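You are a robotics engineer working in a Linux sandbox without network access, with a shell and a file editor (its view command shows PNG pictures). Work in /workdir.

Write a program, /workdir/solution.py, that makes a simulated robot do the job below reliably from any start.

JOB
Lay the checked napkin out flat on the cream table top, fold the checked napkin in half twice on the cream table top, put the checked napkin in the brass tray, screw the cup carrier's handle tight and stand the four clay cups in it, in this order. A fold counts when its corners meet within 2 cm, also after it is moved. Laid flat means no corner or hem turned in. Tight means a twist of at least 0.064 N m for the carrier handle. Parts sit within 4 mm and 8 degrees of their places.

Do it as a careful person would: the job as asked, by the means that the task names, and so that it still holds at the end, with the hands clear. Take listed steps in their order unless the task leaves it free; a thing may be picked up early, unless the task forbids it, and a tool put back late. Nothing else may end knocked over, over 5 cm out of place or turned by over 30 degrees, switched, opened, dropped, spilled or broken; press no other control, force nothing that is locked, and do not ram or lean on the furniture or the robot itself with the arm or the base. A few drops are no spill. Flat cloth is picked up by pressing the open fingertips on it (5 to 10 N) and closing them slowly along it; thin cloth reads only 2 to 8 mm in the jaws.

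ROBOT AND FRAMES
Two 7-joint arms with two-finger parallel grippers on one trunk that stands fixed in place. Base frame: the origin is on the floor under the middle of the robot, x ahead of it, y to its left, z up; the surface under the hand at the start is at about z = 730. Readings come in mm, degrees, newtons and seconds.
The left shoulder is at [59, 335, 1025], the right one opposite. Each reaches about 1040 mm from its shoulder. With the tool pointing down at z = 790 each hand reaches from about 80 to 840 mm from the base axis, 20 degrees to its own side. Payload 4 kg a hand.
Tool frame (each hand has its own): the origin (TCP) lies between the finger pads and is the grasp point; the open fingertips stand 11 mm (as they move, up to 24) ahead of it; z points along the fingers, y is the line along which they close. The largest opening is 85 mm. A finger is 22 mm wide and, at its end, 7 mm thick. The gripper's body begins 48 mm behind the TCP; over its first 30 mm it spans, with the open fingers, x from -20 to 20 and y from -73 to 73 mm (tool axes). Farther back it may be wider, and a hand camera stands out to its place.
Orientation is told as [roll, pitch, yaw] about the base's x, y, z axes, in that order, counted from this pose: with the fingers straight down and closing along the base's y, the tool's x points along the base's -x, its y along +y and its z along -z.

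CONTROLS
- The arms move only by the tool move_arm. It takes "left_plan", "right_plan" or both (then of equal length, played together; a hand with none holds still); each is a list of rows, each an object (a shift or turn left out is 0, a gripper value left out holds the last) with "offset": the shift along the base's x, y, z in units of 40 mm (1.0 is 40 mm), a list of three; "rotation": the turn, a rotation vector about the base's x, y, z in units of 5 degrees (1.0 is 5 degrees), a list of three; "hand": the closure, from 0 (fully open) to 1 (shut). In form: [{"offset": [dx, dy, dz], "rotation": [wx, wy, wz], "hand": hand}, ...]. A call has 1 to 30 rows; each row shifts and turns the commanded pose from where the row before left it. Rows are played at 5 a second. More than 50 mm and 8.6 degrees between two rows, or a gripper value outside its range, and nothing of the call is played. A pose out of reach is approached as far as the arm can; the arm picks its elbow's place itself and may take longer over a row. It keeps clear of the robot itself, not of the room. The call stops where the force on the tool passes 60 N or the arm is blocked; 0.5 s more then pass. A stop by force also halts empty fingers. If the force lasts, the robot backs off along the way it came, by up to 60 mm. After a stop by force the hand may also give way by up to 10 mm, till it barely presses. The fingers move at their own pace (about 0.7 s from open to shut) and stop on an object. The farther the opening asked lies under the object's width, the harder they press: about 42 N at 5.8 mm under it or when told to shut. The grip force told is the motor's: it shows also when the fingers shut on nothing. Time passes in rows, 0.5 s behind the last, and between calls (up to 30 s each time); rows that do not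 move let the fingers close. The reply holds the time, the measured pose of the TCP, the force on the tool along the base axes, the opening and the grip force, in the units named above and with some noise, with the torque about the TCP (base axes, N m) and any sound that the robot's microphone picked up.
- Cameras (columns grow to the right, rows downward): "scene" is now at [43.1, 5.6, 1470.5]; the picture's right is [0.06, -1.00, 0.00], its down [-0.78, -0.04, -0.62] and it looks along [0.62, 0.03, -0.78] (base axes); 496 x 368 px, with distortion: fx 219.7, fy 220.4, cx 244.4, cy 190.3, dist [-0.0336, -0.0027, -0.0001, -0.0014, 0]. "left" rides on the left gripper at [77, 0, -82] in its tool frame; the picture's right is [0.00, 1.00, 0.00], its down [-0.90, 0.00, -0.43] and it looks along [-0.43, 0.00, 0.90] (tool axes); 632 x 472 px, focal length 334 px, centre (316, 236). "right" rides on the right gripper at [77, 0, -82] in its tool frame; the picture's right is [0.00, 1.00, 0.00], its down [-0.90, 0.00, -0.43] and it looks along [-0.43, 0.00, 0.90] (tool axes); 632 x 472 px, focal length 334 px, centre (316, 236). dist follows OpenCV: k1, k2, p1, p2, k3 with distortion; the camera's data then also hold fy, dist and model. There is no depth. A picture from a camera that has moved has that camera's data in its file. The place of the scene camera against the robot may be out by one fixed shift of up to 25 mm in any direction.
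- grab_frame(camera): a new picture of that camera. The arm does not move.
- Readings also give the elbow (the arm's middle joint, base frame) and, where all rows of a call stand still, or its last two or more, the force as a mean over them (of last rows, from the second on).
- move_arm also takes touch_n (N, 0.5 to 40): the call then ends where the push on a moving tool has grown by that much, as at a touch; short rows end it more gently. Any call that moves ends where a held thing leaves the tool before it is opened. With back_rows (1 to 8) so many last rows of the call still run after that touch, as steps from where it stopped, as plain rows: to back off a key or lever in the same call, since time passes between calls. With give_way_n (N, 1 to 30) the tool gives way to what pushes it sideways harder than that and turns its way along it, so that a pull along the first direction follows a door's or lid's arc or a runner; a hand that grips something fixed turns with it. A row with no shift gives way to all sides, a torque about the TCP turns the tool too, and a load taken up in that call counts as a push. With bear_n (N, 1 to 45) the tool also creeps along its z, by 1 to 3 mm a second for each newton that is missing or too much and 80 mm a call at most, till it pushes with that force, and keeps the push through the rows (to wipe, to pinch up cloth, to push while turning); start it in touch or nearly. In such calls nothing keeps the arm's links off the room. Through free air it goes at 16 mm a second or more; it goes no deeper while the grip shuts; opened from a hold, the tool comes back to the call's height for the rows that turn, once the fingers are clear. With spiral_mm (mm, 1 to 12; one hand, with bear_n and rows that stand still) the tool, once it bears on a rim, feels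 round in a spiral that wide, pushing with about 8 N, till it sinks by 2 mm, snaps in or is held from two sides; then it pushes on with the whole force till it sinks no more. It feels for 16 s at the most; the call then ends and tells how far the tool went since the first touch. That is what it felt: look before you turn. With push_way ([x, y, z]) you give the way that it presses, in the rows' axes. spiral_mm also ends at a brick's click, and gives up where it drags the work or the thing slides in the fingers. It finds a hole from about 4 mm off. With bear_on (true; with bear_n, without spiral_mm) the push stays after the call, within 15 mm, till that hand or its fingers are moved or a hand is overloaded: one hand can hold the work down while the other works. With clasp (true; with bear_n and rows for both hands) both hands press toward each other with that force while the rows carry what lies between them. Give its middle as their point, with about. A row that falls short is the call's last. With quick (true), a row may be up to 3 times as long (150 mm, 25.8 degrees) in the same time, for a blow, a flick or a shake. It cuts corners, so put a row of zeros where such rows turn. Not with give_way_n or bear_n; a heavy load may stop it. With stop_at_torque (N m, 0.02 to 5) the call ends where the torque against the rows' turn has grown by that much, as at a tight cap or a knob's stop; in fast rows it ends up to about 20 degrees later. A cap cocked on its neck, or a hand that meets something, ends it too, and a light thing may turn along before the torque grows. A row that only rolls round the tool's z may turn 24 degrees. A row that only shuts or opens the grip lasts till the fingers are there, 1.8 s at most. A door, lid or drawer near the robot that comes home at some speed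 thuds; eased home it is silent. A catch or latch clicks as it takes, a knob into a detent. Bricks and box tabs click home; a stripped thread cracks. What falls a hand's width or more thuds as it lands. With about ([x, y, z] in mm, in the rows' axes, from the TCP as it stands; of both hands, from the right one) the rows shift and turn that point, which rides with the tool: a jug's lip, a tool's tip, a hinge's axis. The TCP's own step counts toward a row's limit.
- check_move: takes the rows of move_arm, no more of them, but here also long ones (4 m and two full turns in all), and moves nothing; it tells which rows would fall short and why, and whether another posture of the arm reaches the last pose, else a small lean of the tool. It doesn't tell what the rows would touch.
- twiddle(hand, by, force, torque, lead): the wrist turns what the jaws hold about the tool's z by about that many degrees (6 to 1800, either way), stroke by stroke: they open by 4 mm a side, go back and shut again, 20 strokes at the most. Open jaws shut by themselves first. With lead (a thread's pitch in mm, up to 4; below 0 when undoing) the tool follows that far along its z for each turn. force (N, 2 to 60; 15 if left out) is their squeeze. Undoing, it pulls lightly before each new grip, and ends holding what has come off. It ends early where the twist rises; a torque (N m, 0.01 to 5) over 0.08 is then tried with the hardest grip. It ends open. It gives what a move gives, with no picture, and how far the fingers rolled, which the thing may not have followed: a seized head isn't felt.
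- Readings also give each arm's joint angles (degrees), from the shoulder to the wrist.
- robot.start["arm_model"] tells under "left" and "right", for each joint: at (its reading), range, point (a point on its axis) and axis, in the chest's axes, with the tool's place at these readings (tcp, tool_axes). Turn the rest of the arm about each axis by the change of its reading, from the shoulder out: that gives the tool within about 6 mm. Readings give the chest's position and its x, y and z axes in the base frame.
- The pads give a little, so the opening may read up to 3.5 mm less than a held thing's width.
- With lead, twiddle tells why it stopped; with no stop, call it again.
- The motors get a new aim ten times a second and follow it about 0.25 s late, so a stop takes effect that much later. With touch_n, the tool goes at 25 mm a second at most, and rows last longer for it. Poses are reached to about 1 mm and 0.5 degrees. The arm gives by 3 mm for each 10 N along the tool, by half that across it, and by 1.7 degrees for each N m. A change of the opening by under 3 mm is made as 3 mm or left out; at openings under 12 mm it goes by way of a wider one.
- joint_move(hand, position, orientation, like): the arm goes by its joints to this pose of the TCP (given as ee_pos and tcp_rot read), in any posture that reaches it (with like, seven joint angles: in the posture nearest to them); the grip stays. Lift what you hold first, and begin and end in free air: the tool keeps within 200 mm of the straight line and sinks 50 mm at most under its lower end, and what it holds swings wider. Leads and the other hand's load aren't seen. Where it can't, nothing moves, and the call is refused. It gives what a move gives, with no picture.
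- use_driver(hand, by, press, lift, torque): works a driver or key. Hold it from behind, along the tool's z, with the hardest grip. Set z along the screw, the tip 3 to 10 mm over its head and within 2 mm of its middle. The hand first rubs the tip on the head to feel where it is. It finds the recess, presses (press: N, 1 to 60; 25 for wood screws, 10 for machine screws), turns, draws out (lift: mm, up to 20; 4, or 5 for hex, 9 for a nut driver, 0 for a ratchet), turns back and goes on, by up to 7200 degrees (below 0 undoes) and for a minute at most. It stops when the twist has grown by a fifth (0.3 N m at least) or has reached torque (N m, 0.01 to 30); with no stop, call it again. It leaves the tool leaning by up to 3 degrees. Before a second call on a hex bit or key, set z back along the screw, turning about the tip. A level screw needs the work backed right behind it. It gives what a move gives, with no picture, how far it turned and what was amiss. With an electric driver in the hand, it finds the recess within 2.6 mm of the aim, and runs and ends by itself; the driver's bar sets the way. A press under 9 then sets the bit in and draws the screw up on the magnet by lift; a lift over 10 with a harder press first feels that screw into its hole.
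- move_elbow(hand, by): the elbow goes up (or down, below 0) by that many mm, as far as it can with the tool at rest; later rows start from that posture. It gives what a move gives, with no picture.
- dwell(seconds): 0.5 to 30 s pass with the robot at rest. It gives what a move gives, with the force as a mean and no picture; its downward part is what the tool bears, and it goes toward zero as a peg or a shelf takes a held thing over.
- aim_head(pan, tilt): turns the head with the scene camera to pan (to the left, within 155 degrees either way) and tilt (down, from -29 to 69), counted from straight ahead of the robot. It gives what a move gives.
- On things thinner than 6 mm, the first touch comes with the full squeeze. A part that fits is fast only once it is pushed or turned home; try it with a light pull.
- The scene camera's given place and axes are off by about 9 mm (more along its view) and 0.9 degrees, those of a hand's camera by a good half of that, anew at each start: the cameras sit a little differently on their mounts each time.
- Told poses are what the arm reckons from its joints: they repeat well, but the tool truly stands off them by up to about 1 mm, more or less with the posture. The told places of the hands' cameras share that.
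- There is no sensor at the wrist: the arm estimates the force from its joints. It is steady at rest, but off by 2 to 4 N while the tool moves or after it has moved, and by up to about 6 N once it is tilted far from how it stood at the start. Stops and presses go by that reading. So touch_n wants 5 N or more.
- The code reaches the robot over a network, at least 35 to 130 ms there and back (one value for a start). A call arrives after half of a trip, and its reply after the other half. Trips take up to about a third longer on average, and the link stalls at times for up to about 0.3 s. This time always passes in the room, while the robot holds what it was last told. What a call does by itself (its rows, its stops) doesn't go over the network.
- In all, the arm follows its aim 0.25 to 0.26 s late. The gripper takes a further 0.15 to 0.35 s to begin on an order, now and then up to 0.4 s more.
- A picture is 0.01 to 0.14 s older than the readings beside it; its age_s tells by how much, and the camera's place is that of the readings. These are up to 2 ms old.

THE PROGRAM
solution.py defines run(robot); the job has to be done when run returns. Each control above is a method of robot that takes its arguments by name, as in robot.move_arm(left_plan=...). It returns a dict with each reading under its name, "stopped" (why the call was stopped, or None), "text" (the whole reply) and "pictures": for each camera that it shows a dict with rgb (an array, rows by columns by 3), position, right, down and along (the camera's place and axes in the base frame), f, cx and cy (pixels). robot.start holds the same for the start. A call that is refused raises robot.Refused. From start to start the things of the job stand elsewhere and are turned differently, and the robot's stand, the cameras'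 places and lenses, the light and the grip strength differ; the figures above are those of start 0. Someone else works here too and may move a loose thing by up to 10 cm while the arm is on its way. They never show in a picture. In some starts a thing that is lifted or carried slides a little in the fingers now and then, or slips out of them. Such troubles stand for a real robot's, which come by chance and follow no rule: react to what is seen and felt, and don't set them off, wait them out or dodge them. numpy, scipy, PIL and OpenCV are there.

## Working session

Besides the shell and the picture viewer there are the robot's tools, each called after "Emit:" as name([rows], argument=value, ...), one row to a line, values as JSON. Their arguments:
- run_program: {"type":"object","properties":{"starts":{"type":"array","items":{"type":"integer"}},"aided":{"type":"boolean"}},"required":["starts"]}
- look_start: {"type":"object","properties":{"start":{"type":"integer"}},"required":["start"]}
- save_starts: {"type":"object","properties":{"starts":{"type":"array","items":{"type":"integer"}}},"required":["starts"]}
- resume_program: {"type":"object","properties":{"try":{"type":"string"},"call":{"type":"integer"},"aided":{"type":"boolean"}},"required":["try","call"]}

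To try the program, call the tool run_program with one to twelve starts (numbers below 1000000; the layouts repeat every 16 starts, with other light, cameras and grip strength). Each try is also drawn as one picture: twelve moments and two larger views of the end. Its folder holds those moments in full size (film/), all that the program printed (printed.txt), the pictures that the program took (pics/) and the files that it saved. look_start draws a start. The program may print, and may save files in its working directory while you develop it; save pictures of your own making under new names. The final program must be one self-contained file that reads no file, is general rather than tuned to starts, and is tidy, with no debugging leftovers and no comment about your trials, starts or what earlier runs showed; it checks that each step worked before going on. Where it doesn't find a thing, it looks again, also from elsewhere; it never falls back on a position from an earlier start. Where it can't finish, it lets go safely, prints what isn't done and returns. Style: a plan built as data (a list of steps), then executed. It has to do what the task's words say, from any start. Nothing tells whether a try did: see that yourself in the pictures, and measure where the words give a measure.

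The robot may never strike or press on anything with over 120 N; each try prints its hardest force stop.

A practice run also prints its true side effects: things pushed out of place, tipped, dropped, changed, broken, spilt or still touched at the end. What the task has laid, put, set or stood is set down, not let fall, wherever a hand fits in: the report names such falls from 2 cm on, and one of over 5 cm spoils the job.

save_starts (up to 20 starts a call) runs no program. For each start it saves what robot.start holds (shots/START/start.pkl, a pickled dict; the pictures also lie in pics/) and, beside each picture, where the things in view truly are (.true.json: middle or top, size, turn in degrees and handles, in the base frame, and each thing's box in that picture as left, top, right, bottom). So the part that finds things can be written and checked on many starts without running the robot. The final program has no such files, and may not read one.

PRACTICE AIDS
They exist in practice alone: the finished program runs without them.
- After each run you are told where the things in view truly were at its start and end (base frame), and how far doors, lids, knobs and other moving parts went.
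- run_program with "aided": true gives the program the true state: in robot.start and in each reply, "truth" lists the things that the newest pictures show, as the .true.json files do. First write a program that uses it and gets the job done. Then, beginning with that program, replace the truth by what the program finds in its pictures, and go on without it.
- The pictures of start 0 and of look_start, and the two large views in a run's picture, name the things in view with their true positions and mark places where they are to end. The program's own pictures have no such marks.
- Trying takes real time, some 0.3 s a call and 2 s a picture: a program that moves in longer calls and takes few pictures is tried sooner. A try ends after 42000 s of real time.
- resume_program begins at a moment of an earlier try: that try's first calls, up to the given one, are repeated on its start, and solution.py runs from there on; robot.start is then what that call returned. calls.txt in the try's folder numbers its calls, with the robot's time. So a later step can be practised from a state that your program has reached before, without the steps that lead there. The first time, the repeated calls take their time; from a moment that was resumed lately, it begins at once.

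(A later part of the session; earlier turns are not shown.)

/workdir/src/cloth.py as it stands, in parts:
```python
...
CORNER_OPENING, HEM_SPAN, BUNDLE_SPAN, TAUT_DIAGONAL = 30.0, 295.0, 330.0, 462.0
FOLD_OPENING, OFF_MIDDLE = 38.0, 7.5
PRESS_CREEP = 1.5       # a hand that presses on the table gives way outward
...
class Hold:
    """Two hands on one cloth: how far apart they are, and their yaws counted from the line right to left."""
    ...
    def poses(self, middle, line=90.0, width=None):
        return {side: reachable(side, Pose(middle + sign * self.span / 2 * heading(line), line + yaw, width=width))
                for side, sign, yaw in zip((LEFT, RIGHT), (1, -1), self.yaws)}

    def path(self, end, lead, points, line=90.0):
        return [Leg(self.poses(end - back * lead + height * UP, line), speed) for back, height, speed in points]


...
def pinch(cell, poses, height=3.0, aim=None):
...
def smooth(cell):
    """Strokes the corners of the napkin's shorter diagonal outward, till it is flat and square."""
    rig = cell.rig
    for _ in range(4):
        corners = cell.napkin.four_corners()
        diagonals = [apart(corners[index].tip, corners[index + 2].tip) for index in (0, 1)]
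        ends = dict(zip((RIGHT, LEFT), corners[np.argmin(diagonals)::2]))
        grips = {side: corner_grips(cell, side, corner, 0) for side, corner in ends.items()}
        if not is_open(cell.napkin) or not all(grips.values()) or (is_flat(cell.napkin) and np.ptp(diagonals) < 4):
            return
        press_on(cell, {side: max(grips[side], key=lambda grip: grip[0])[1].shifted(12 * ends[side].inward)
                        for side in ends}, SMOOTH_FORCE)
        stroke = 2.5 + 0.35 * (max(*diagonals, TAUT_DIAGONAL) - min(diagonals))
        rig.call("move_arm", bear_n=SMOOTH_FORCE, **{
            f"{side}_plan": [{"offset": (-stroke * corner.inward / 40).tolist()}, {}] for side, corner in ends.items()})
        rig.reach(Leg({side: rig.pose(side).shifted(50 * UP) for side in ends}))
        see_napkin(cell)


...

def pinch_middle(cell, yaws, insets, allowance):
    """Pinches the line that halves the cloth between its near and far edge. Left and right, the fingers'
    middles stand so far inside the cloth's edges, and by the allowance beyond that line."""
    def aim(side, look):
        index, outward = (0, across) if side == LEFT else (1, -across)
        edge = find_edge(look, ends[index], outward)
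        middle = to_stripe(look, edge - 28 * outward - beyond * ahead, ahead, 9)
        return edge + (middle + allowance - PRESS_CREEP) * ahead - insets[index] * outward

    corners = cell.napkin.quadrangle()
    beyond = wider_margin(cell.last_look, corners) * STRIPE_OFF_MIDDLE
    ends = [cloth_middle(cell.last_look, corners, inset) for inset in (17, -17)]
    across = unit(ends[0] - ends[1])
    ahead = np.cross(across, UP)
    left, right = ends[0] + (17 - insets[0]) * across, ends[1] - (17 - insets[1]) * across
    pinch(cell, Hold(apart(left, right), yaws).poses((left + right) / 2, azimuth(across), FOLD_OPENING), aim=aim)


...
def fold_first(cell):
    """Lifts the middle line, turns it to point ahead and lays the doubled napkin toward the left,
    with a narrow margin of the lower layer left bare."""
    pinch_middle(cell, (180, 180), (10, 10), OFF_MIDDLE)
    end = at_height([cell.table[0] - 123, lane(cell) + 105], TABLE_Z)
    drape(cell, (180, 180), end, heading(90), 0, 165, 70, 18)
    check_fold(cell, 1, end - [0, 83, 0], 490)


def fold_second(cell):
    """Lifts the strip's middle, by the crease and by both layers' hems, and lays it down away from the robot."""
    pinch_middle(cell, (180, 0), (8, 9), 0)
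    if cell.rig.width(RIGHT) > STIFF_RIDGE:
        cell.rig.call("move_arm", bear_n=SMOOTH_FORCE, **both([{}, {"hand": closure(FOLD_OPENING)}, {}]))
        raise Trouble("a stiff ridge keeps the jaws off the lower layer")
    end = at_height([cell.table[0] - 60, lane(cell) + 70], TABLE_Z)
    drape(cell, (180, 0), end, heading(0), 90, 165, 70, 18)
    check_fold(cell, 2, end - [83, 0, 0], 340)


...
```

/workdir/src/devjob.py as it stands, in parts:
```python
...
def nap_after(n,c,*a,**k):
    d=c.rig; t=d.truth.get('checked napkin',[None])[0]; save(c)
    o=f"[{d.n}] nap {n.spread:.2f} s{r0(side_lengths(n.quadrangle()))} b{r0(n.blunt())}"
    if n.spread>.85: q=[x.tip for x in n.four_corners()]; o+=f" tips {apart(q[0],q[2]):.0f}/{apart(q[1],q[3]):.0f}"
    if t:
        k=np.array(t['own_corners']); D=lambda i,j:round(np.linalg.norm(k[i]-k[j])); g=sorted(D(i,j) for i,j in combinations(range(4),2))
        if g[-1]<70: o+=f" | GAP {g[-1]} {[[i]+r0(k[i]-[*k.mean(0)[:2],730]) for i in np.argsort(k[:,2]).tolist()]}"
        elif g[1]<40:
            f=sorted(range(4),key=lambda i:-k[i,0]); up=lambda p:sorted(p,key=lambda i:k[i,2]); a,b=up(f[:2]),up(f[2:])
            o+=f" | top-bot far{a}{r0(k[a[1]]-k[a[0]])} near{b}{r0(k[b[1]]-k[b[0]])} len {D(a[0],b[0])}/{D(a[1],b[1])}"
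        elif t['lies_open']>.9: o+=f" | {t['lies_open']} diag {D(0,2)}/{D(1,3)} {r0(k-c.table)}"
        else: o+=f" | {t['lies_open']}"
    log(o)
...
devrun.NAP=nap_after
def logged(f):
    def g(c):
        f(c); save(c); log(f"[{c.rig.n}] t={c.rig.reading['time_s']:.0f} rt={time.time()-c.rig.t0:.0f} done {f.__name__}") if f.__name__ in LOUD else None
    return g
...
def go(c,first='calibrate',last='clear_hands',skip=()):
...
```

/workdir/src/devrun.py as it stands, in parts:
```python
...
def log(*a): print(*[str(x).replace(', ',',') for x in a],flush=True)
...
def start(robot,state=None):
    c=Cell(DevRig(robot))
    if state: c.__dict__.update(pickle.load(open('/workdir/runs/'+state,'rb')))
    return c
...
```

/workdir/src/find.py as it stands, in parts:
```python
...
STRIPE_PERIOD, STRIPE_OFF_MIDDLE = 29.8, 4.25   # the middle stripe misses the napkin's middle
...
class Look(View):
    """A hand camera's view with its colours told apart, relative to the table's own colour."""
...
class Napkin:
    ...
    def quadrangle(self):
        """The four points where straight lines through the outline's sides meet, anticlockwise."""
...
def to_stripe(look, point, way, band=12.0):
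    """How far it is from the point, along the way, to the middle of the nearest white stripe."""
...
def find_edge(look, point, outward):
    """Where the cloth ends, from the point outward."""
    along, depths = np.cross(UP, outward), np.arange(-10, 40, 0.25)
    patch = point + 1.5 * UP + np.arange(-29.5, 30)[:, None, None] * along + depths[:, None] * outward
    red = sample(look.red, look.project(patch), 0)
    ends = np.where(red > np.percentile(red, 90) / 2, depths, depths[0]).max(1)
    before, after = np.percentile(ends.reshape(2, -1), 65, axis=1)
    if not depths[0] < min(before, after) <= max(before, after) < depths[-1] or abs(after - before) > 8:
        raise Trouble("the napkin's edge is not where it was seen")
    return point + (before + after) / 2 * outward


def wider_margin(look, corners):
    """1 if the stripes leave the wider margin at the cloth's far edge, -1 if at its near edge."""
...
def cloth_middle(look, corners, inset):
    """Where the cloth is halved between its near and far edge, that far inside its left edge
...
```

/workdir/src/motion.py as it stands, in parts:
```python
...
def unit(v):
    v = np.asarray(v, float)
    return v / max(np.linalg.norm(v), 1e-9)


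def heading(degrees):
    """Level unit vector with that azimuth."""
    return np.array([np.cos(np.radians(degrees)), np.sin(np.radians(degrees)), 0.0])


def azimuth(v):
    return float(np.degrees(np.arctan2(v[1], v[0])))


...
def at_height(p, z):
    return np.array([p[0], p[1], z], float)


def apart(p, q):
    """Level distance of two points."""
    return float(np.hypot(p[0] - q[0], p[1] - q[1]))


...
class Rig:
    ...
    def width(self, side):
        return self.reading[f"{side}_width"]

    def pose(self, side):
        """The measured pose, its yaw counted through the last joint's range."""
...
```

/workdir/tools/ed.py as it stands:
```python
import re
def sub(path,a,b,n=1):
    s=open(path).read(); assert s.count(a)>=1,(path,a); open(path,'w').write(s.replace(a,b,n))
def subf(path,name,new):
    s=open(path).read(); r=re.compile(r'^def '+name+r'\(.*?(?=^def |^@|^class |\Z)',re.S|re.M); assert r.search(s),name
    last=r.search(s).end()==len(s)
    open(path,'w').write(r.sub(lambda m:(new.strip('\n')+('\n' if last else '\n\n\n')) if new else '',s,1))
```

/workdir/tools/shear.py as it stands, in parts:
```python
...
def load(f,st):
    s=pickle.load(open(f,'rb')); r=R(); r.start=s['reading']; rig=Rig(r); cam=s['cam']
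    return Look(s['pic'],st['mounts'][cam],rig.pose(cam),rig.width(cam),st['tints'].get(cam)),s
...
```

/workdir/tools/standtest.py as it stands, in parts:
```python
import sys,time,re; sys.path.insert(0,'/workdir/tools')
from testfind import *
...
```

```bash
cd /workdir
cat > /tmp/e.py <<'E'
import sys; sys.path.insert(0,'/workdir/tools')
from ed import *
P='src/cloth.py'; F='src/find.py'
sub(F,'''"""Where the cloth ends, from the point outward."""''','''"""Where the cloth ends, from the point outward, and the way along that edge (anticlockwise)."""''')
sub(F,"return point + (before + after) / 2 * outward","return point + (before + after) / 2 * outward, unit(30 * along + (after - before) * outward)")
subf(P,'pinch_middle','''def pinch_middle(cell, yaws, allowances):
    """Pinches the line that halves the cloth between its near and far edge, left and right by the allowances
    beyond it. Where a lower layer shows at the right edge, the nearer of the two layers' middles counts."""
    def aim(side, look):
        index, outward = (0, across) if side == LEFT else (1, -across)
        edge, along = find_edge(look, ends[index], outward)
        stripe = edge - beyond * ahead
        middle = to_stripe(look, stripe - 15 * outward, ahead, 9)
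        if cell.folds and side == RIGHT:
            middle = min(to_stripe(look, stripe - 28 * outward, ahead, 9), to_stripe(look, stripe - 2.5 * outward, along, 1))
        return edge + (middle + allowances[index] - PRESS_CREEP) * ahead - FOLD_INSET * outward

    corners = cell.napkin.quadrangle()
    beyond = wider_margin(cell.last_look, corners) * STRIPE_OFF_MIDDLE
    ends = [cloth_middle(cell.last_look, corners, inset) for inset in (17, -17)]
    across = unit(ends[0] - ends[1])
    ahead = np.cross(across, UP)
    hold = Hold(apart(*ends) + 2 * (17 - FOLD_INSET), yaws)
    pinch(cell, hold.poses((ends[0] + ends[1]) / 2, azimuth(across), FOLD_OPENING), aim=aim)
''')
sub(P,"(180, 180), (10, 10), OFF_MIDDLE)","(180, 180), (7.7, 0.7))")
sub(P,"(180, 0), (8, 9), 0)","(180, 0), (0, 0.5))")
sub(P,"FOLD_OPENING, OFF_MIDDLE = 38.0, 7.5","FOLD_OPENING, FOLD_INSET = 38.0, 9.0")
sub(P,"stroke = 2.5 + 0.35 *","stroke = 3 + 0.42 *")
E
python3 /tmp/e.py; cat > tools/layers.py <<'E'
import sys,glob,pickle,numpy as np
sys.path.insert(0,'/workdir/src')
from find import *
class R: pass
for a in sys.argv[1:]:
    run,_,n=a.partition(':'); d=glob.glob(f'/workdir/runs/{run}*')[0]; st=pickle.load(open(d+'/state.pkl','rb'))
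    s=pickle.load(open(glob.glob(f'{d}/shots/{int(n):03d}_*')[0],'rb')); r=R(); r.start=s['reading']; rig=Rig(r); cam=s['cam']; p=rig.pose(cam)
    look=Look(s['pic'],st['mounts'][cam],p,rig.width(cam),st['tints'].get(cam)); out=-heading(p.yaw); ahead=np.cross(UP,out)
    e,al=find_edge(look,at_height(p.tip,730)-8*out,out); print(a,cam,'top',round(to_stripe(look,e-4.25*ahead-28*out,ahead,9),1),'rim',[round(to_stripe(look,e-4.25*ahead-k*out,al,1),1) for k in(1.5,2.5,3.5)])
E
python3 tools/layers.py 069_start202:82 069_start217:70 065_start1:3 067_start1:3 057_start130:64 057_start130:168 056_start1:14 2>&1 | tail
```

```text
069_start202:82 right top 0.5 rim [-8.5, -8.6, -8.5]
069_start217:70 right top 0.1 rim [-1.3, -1.3, -1.4]
065_start1:3 right top 0.7 rim [-7.5, -7.3, -7.2]
067_start1:3 right top 1.4 rim [-4.0, -3.9, -3.8]
057_start130:64 right top 0.8 rim [4.1, 3.9, 3.6]
057_start130:168 right top -0.0 rim [6.6, 6.6, 6.5]
056_start1:14 right top -2.0 rim [-6.1, -5.2, -3.2]
```

```bash
cd /workdir; cat > solution.py <<'E'
import sys; sys.path.insert(0,'/workdir/src')
from devjob import *
def run(robot): go(start(robot),last='put_in_tray')
E
python3 - <<'E'
import sys; sys.path.insert(0,'/workdir/tools')
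from ed import *
sub('src/devjob.py','''def logged(f):''','''def ts(look,point,way,band=12.0):
    v=find.to_stripe(look,point,way,band)
    if band==1: log(f'   rim{v:.1f}',)
    return v
cloth.to_stripe=ts
def logged(f):''')
sub('src/devjob.py','''a,b=up(f[:2]),up(f[2:])''','''up=lambda p:sorted(p,key=lambda i:i in(0,3)); a,b=up(f[:2]),up(f[2:])''')
E
python3 -c "
import sys; sys.path.insert(0,'src'); import devjob"
```

```text
(no output)
```

Emit:
run_program(starts=[300,307,312,325], aided=true)

```text
start 300: the program ran to its end; ended at 204 s after 90 calls; force stops 0; side effects: none; picture: runs/070_start300/film.png
truly, at the start (base frame, mm): checked napkin middle [636.0, -46.0, 745.0], its own corners [[686.0, 46.0, 739.0], [601.0, -21.0, 730.0], [593.0, -165.0, 731.0], [683.0, -87.0, 731.0]], 18% lying open; cream table top top [670.0, 10.0, 730.0], turned -90.0 degrees; tea tray top [530.0, -291.0, 734.0], turned -93.0 degrees; cup carrier middle [454.0, 344.0, 753.0], turned -88.0 degrees; clay tea cup middle [598.0, 387.0, 762.0], turned -34.0 degrees; clay tea cup middle [491.0, 127.0, 762.0], turned 82.0 degrees; clay tea cup middle [702.0, 421.0, 762.0], turned -94.0 degrees; clay tea cup middle [696.0, 313.0, 762.0], turned -77.0 degrees; carrier handle middle [625.0, 265.0, 793.0], turned -101.0 degrees; brass tray middle [530.0, -291.0, 741.0], turned -93.0 degrees; carrier leaflet middle [855.0, 209.0, 863.0], turned -87.0 degrees
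truly, at the end (base frame, mm): checked napkin middle [628.0, -273.0, 738.0], its own corners [[537.0, -336.0, 736.0], [542.0, -347.0, 735.0], [541.0, -357.0, 737.0], [561.0, -365.0, 736.0]], 26% lying open; cream table top top [670.0, 10.0, 730.0], turned -90.0 degrees; tea tray top [630.0, -269.0, 734.0], turned -90.0 degrees; cup carrier middle [454.0, 344.0, 753.0], turned -88.0 degrees; clay tea cup middle [598.0, 387.0, 762.0], turned -34.0 degrees; clay tea cup middle [491.0, 127.0, 762.0], turned 82.0 degrees; clay tea cup middle [702.0, 421.0, 762.0], turned -94.0 degrees; clay tea cup middle [696.0, 313.0, 762.0], turned -77.0 degrees; carrier handle middle [625.0, 265.0, 793.0], turned -101.0 degrees; brass tray middle [630.0, -269.0, 741.0], turned -90.0 degrees; carrier leaflet middle [855.0, 209.0, 863.0], turned -87.0 degrees; microwave door middle [628.0, -704.0, 1051.0], turned to 0.0 degrees (shut 0.0, open 100.0)
truly, parts that move: microwave turntable turns from 0 (shut) to 90 (open) degrees: 0 at the start, 0 to 0 on the way, 0 at the end; microwave door turns from 0 (shut) to 100 (open) degrees: 0 at the start, 0 to 0 on the way, 0 at the end
[8] t=22 rt=65 done survey
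[16] nap 0.17 s[131,157,85,207] b[21,0,0,11] | 0.18
   pinch l[-2,27] y204 l0  r[-21,-150] y133 l0  50.5:3.1,7,6/2.9,8,8 52.4:2.3,33,1/2.1,33,2
   laid 1 332 rt950
[29] nap 0.38 s[68,374,207,296] b[2,5,18,0] | 0.39
   pinch l[-107,-27] y157 l0  r[-6,-300] y245 l0  83.1:2.1,4,6/2.3,5,8 84.8:1.6,33,-0/2.1,32,2
   laid -1 297 rt1217
[42] nap 0.92 s[318,328,316,321] b[1,6,2,1] tips 459/444 | 0.94 diag 469/453 [[32,66,7],[-293,59,6],[-299,-266,1],[28,-260,2]]
[50] nap 0.96 s[326,331,322,327] b[0,5,0,1] tips 462/460 | 0.97 diag 472/468 [[34,66,5],[-298,63,5],[-299,-268,1],[34,-267,2]]
[50] t=111 rt=1272 done lay_flat
   aim l[4.0,4.7] at[1.0,-1.0,1.3] r[-2.0,0.6] at[-0.5,-0.1,2.1]
   pinch l[-129,51] y270 l0  r[-131,-260] y270 l0  23.7:2.1,27,10/2.1,7,8 25.4:2.1,27,10/2.1,33,1
[62] nap 0.49 s[341,159,333,161] b[2,10,1,1] | top-bot far[1,0][9,15,4] near[2,3][10,-2,0] len 336/335
   rim-10.3
   aim l[-2.3,-1.2] at[1.6,-1.8,1.7] r[-11.2,-1.0] at[1.3,1.5,2.7]
   pinch l[-123,-12] y272 l0  r[-118,-154] y92 l0  51.2:2.3,31,8/2.9,10,9 52.9:2.3,31,8/2.3,33,2
[73] nap 0.25 s[167,165,170,166] b[2,4,3,1] | GAP 19 [[0,-3,11,1],[1,1,-1,1],[3,7,-5,5],[2,-4,-5,6]]
[73] t=165 rt=1713 done fold_second
[81] nap 0.25 s[167,164,170,166] b[2,4,3,1] | GAP 19 [[0,-3,11,1],[1,1,-1,1],[3,7,-5,5],[2,-4,-5,6]]
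   pinch l[-42,26] y268 l18  r[-47,-111] y88 l16  91.4:2.1,33,3/2.3,33,4
[90] nap 0.25 s[170,158,164,184] b[10,2,3,11] | GAP 38 [[1,-3,4,5],[0,-8,15,6],[3,16,-14,6],[2,-4,-6,7]]
[90] t=204 rt=1887 done put_in_tray
The job is done.
elbow room 156

start 307: the program ran to its end; ended at 257 s after 117 calls; force stops 0; side effects: none; picture: runs/070_start307/film.png
truly, at the start (base frame, mm): checked napkin middle [605.0, -3.0, 746.0], its own corners [[613.0, 113.0, 732.0], [589.0, 2.0, 730.0], [608.0, -122.0, 731.0], [643.0, 27.0, 730.0]], 17% lying open; cream table top top [670.0, 10.0, 730.0], turned -90.0 degrees; tea tray top [634.0, -299.0, 734.0], turned -104.0 degrees; cup carrier middle [458.0, 289.0, 753.0], turned -83.0 degrees; clay tea cup middle [569.0, 437.0, 762.0], turned 108.0 degrees; clay tea cup middle [604.0, 310.0, 762.0], turned 124.0 degrees; clay tea cup middle [685.0, 416.0, 762.0], turned -91.0 degrees; clay tea cup middle [702.0, 338.0, 762.0], turned -90.0 degrees; carrier handle middle [686.0, 210.0, 793.0], turned -114.0 degrees; brass tray middle [634.0, -299.0, 741.0], turned -104.0 degrees; carrier leaflet middle [862.0, 238.0, 863.0], turned -93.0 degrees
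truly, at the end (base frame, mm): checked napkin middle [839.0, -304.0, 741.0], its own corners [[768.0, -410.0, 735.0], [733.0, -239.0, 736.0], [734.0, -234.0, 737.0], [764.0, -400.0, 736.0]], 27% lying open; cream table top top [670.0, 10.0, 730.0], turned -90.0 degrees; tea tray top [852.0, -333.0, 734.0], turned -90.0 degrees; cup carrier middle [458.0, 289.0, 753.0], turned -83.0 degrees; clay tea cup middle [569.0, 437.0, 762.0], turned 108.0 degrees; clay tea cup middle [604.0, 310.0, 762.0], turned 124.0 degrees; clay tea cup middle [685.0, 416.0, 762.0], turned -91.0 degrees; clay tea cup middle [702.0, 338.0, 762.0], turned -90.0 degrees; carrier handle middle [686.0, 210.0, 793.0], turned -114.0 degrees; carrier leaflet middle [862.0, 238.0, 863.0], turned -93.0 degrees
truly, parts that move: microwave turntable turns from 0 (shut) to 90 (open) degrees: 0 at the start, 0 to 0 on the way, 0 at the end; microwave door turns from 0 (shut) to 100 (open) degrees: 0 at the start, 0 to 0 on the way, 0 at the end
[6] t=20 rt=63 done survey
[14] nap 0.16 s[102,196,103,191] b[14,8,19,2] | 0.17
   pinch l[-65,84] y238 l0  r[-5,-81] y157 l0  47.6:1.9,33,8/4.7,10,8 49.8:1.9,33,8/2.5,32,2
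   laid 1 331 rt979
[27] nap 0.59 s[57,531,353,346] b[19,75,32,16] | 0.6
   pinch l[-199,-116] y176 l0  r[-8,-340] y276 l0  84.2:1.6,5,8/2.5,5,8 86.6:0.9,32,-1/1.9,32,0
   laid -1 297 rt1278
[40] nap 0.94 s[317,325,328,325] b[0,4,1,5] tips 464/443 | 0.94 diag 474/453 [[40,60,9],[-293,51,2],[-292,-279,10],[30,-267,1]]
[48] nap 0.97 s[328,332,331,328] b[1,5,1,4] tips 465/460 | 0.99 diag 474/471 [[38,60,6],[-299,57,2],[-295,-278,7],[36,-274,1]]
[56] nap 0.97 s[327,329,330,328] b[0,5,0,4] tips 461/462 | 0.98 diag 471/472 [[35,59,6],[-301,59,2],[-296,-276,7],[34,-274,1]]
[56] t=128 rt=1376 done lay_flat
   aim l[5.8,3.2] at[1.7,-1.3,1.6] r[-0.2,-1.6] at[0.1,0.0,2.2]
   pinch l[-133,47] y270 l0  r[-132,-263] y270 l0  41.1:2.8,4,9/2.5,4,9 43.1:1.9,33,0/1.9,33,1
[68] nap 0.49 s[340,167,329,163] b[5,11,0,3] | top-bot far[1,0][8,13,5] near[2,3][11,-5,4] len 337/334
   rim-1.1
   aim l[-1.1,-0.3] at[1.8,-2.1,2.1] r[-2.1,0.3] at[0.3,0.8,2.8]
   pinch l[-124,-7] y271 l0  r[-121,-154] y91 l0  70.4:8.7,4,10/2.8,12,9 76.6:2.8,7,0/2.5,32,2 78.2:2.5,32,0/2.5,33,2
[80] nap 0.25 s[174,164,166,170] b[7,1,3,1] | GAP 18 [[0,8,-6,1],[1,-2,2,1],[2,-8,3,2],[3,2,0,7]]
[80] t=190 rt=1888 done fold_second
[88] nap 0.25 s[174,164,166,171] b[8,1,2,2] | GAP 18 [[0,8,-6,1],[1,-2,2,1],[2,-8,3,2],[3,2,0,7]]
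   pinch l[-43,26] y268 l17  r[-47,-110] y88 l16  15.4:1.9,33,4/1.6,33,3
[97] nap 0.26 s[151,163,200,188] b[3,4,1,15] | top-bot far[0,3][-4,10,1] near[2,1][-1,-5,-1] len 179/164
Could not put the napkin in the tray: its edges do not meet.
[100] nap 0.26 s[152,160,197,179] b[3,3,0,6] | top-bot far[0,3][-4,10,1] near[2,1][-1,-5,-1] len 179/164
Could not lay the napkin out flat: the napkin cannot be found.
Not done: lay the napkin out flat; fold the napkin in half; fold the napkin in half again; draw the tray up.
elbow room 163

start 312: the program ran to its end; ended at 287 s after 117 calls; force stops 0; side effects: none; picture: runs/070_start312/film.png
truly, at the start (base frame, mm): checked napkin middle [649.0, 125.0, 745.0], its own corners [[698.0, 231.0, 731.0], [612.0, 155.0, 731.0], [624.0, -7.0, 731.0], [697.0, 106.0, 730.0]], 17% lying open; cream table top top [620.0, 110.0, 730.0], turned -90.0 degrees; tea tray top [592.0, -179.0, 734.0], turned -87.0 degrees; cup carrier middle [416.0, 447.0, 753.0], turned 73.0 degrees; clay tea cup middle [661.0, 404.0, 762.0], turned -86.0 degrees; clay tea cup middle [561.0, 418.0, 762.0], turned -88.0 degrees; clay tea cup middle [645.0, 257.0, 762.0], turned 23.0 degrees; clay tea cup middle [659.0, 512.0, 762.0], turned 65.0 degrees; carrier handle middle [574.0, 346.0, 793.0], turned -110.0 degrees; brass tray middle [592.0, -179.0, 741.0], turned -87.0 degrees
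truly, at the end (base frame, mm): checked napkin middle [627.0, -172.0, 737.0], its own corners [[562.0, -267.0, 746.0], [553.0, -265.0, 739.0], [537.0, -247.0, 738.0], [541.0, -240.0, 736.0]], 26% lying open; cream table top top [620.0, 110.0, 730.0], turned -90.0 degrees; tea tray top [630.0, -171.0, 734.0], turned -90.0 degrees; cup carrier middle [416.0, 447.0, 753.0], turned 73.0 degrees; clay tea cup middle [661.0, 404.0, 762.0], turned -86.0 degrees; clay tea cup middle [561.0, 418.0, 762.0], turned -88.0 degrees; clay tea cup middle [645.0, 257.0, 762.0], turned 23.0 degrees; clay tea cup middle [659.0, 512.0, 762.0], turned 65.0 degrees; carrier handle middle [574.0, 346.0, 793.0], turned -110.0 degrees; brass tray middle [630.0, -171.0, 741.0], turned -90.0 degrees; carrier leaflet middle [818.0, 340.0, 863.0], turned -91.0 degrees; microwave door middle [578.0, -604.0, 1051.0], turned to 0.0 degrees (shut 0.0, open 100.0)
truly, parts that move: microwave door turns from 0 (shut) to 100 (open) degrees: 0 at the start, 0 to 0 on the way, 0 at the end; microwave turntable turns from 0 (shut) to 90 (open) degrees: 0 at the start, 0 to 0 on the way, 0 at the end
[8] t=22 rt=66 done survey
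[16] nap 0.17 s[86,217,90,209] b[2,15,12,7] | 0.17
   pinch l[-8,67] y206 l0  r[14,-102] y236 l0  48.7:6.1,13,6/1.9,33,6 55.6:3.0,14,0/1.9,33,7 57.0:2.7,33,1/1.9,33,6
   laid -1 193 rt1110
[30] nap 0.44 s[320,215,185,231] b[23,22,30,32] | 0.45
   pinch l[-26,-82] y178 l0  r[-226,-232] y117 l0  88.6:1.9,7,6/2.3,4,6 90.5:1.5,33,1/1.9,33,-0
   laid 1 296 rt1410
[43] nap 0.82 s[240,320,329,327] b[8,6,3,4] | 0.82
   pinch l[40,39] y45 l0  r[-257,-18] y145 l0  20.8:2.3,3,8/2.3,3,6 23.1:1.5,33,2/1.5,33,-1
   laid -1 295 rt1661
[57] nap 0.84 s[329,255,317,322] b[4,5,4,2] | 0.85
   pinch l[22,-242] y140 l6  r[-279,-264] y227 l0  53.7:1.9,3,8/2.3,6,7 55.7:1.5,32,3/1.9,33,-0
   laid 1 295 rt1882
[69] nap 0.96 s[327,322,327,335] b[4,1,1,6] tips 453/465 | 0.96 diag 472/458 [[49,-278,7],[-278,-267,11],[-276,64,3],[54,49,1]]
[77] nap 0.98 s[331,328,329,333] b[3,1,0,3] tips 463/465 | 0.98 diag 470/469 [[50,-278,6],[-282,-269,11],[-274,63,3],[59,53,1]]
[77] t=186 rt=1918 done lay_flat
   aim l[5.9,3.2] at[1.5,-0.6,1.8] r[0.2,-0.8] at[1.0,1.0,1.7]
   pinch l[-107,46] y268 l0  r[-116,-266] y268 l0  99.0:2.3,8,8/2.3,4,10 1.0:1.9,33,0/1.9,32,-2
[89] nap 0.50 s[340,167,330,163] b[3,7,2,1] | top-bot far[2,3][6,16,-2] near[1,0][8,-2,7] len 336/334
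   rim-6.5
   aim l[-1.3,2.2] at[1.4,-1.0,2.0] r[-7.5,-1.6] at[0.4,1.4,2.4]
   pinch l[-123,-8] y270 l0  r[-123,-155] y90 l0  28.6:3.0,4,8/2.7,16,10 30.7:2.3,33,1/2.3,33,-1
[100] nap 0.26 s[169,163,169,178] b[9,1,2,6] | GAP 28 [[3,-3,12,1],[2,-8,4,2],[1,0,-6,4],[0,10,-10,12]]
[100] t=248 rt=2304 done fold_second
[108] nap 0.26 s[168,162,169,178] b[8,0,3,6] | GAP 28 [[3,-3,12,1],[2,-8,4,2],[1,0,-6,4],[0,10,-10,12]]
   pinch l[-46,25] y269 l16  r[-48,-110] y89 l16  74.1:1.9,33,4/2.7,33,6
[117] nap 0.26 s[174,161,164,186] b[16,2,3,4] | GAP 36 [[3,-7,15,6],[2,-11,8,8],[1,5,-10,9],[0,14,-12,16]]
[117] t=287 rt=2648 done put_in_tray
The job is done.
elbow room 226

start 325: the program ran to its end; ended at 259 s after 120 calls; force stops 0; side effects: none; picture: runs/070_start325/film.png
truly, at the start (base frame, mm): checked napkin middle [591.0, 26.0, 743.0], its own corners [[674.0, 103.0, 731.0], [572.0, 64.0, 730.0], [510.0, -71.0, 731.0], [663.0, 1.0, 731.0]], 19% lying open; cream table top top [670.0, 10.0, 730.0], turned -90.0 degrees; tea tray top [553.0, -305.0, 734.0], turned -97.0 degrees; cup carrier middle [472.0, 278.0, 753.0], turned -4.0 degrees; clay tea cup middle [576.0, 437.0, 762.0], turned -90.0 degrees; clay tea cup middle [611.0, 356.0, 762.0], turned -97.0 degrees; clay tea cup middle [716.0, 370.0, 762.0], turned 75.0 degrees; clay tea cup middle [613.0, 162.0, 762.0], turned 115.0 degrees; carrier handle middle [733.0, 250.0, 793.0], turned -86.0 degrees; carrier leaflet middle [872.0, 225.0, 863.0], turned -90.0 degrees; brass tray middle [553.0, -305.0, 741.0], turned -97.0 degrees
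truly, at the end (base frame, mm): checked napkin middle [827.0, -292.0, 743.0], its own corners [[727.0, -175.0, 731.0], [715.0, -207.0, 747.0], [776.0, -429.0, 738.0], [757.0, -400.0, 738.0]], 35% lying open; cream table top top [670.0, 10.0, 730.0], turned -90.0 degrees; tea tray top [855.0, -334.0, 734.0], turned -90.0 degrees; cup carrier middle [472.0, 278.0, 753.0], turned -4.0 degrees; clay tea cup middle [576.0, 437.0, 762.0], turned -90.0 degrees; clay tea cup middle [611.0, 356.0, 762.0], turned -97.0 degrees; clay tea cup middle [716.0, 370.0, 762.0], turned 75.0 degrees; clay tea cup middle [613.0, 162.0, 762.0], turned 115.0 degrees; carrier handle middle [733.0, 250.0, 793.0], turned -86.0 degrees; carrier leaflet middle [872.0, 225.0, 863.0], turned -90.0 degrees
truly, parts that move: microwave turntable turns from 0 (shut) to 90 (open) degrees: 0 at the start, 0 to 0 on the way, 0 at the end; microwave door turns from 0 (shut) to 100 (open) degrees: 0 at the start, 0 to 0 on the way, 0 at the end
[6] t=21 rt=61 done survey
[14] nap 0.18 s[119,173,95,221] b[25,5,6,8] | 0.19
   pinch l[-15,88] y165 l12  r[-89,-81] y116 l0  48.7:2.9,4,8/2.0,13,6 51.0:2.0,32,-0/2.0,32,-2
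   laid 1 256 rt938
[27] nap 0.50 s[264,342,231,188] b[49,21,3,35] | 0.51
   pinch l[33,17] y35 l0  r[-222,-110] y177 l0  79.5:2.3,32,6/1.7,32,7
   laid -1 295 rt1167
[39] nap 0.87 s[311,323,295,317] b[2,6,5,2] tips 433/452 | 0.88
   pinch l[1,28] y227 l0  r[17,-269] y135 l12  4.7:1.7,32,6/2.0,32,8
   laid 1 294 rt1332
[50] nap 0.95 s[321,325,327,332] b[3,3,3,5] tips 453/462 | 0.96 diag 472/463 [[-273,66,1],[-279,-269,1],[50,-278,8],[53,53,5]]
[58] nap 0.97 s[326,330,329,332] b[3,1,3,3] tips 462/462 | 0.98 diag 473/471 [[-273,65,1],[-283,-271,2],[52,-279,7],[57,55,5]]
[58] t=133 rt=1386 done lay_flat
   aim l[4.9,2.5] at[1.6,-2.4,2.1] r[-1.5,-1.2] at[0.4,0.4,1.8]
   pinch l[-108,49] y269 l0  r[-114,-264] y269 l0  45.2:2.9,9,10/2.9,8,10 47.1:2.0,31,1/2.0,31,-1
[70] nap 0.48 s[337,167,329,154] b[4,6,6,1] | top-bot far[3,0][-4,-14,2] near[2,1][-6,8,-5] len 334/336
   rim-5.0
   aim l[-2.8,-5.1] at[1.8,-1.2,2.4] r[-6.0,-2.4] at[1.7,1.5,2.4]
   pinch l[-121,-11] y270 l0  r[-120,-153] y90 l0  73.2:2.9,10,7/3.2,8,7 74.9:2.3,32,3/2.3,32,2
[81] nap 0.25 s[167,160,170,169] b[6,2,5,8] | GAP 25 [[0,-2,-2,1],[1,-3,-2,2],[3,-2,12,2],[2,7,-10,10]]
[81] t=188 rt=1852 done fold_second
[89] nap 0.25 s[167,161,170,169] b[6,2,6,8] | GAP 25 [[0,-2,-2,1],[1,-3,-2,2],[3,-2,12,2],[2,7,-10,10]]
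   pinch l[-42,25] y267 l18  r[-48,-108] y87 l16  14.4:2.0,32,6/1.7,31,5
[100] nap 0.33 s[156,193,218,263] b[0,7,29,23] | 0.34
Could not put the napkin in the tray: its edges do not meet.
[103] nap 0.33 s[159,190,217,266] b[1,8,26,22] | 0.34
Could not lay the napkin out flat: the napkin cannot be found.
Not done: lay the napkin out flat; fold the napkin in half; fold the napkin in half again; draw the tray up.
elbow room 164
```

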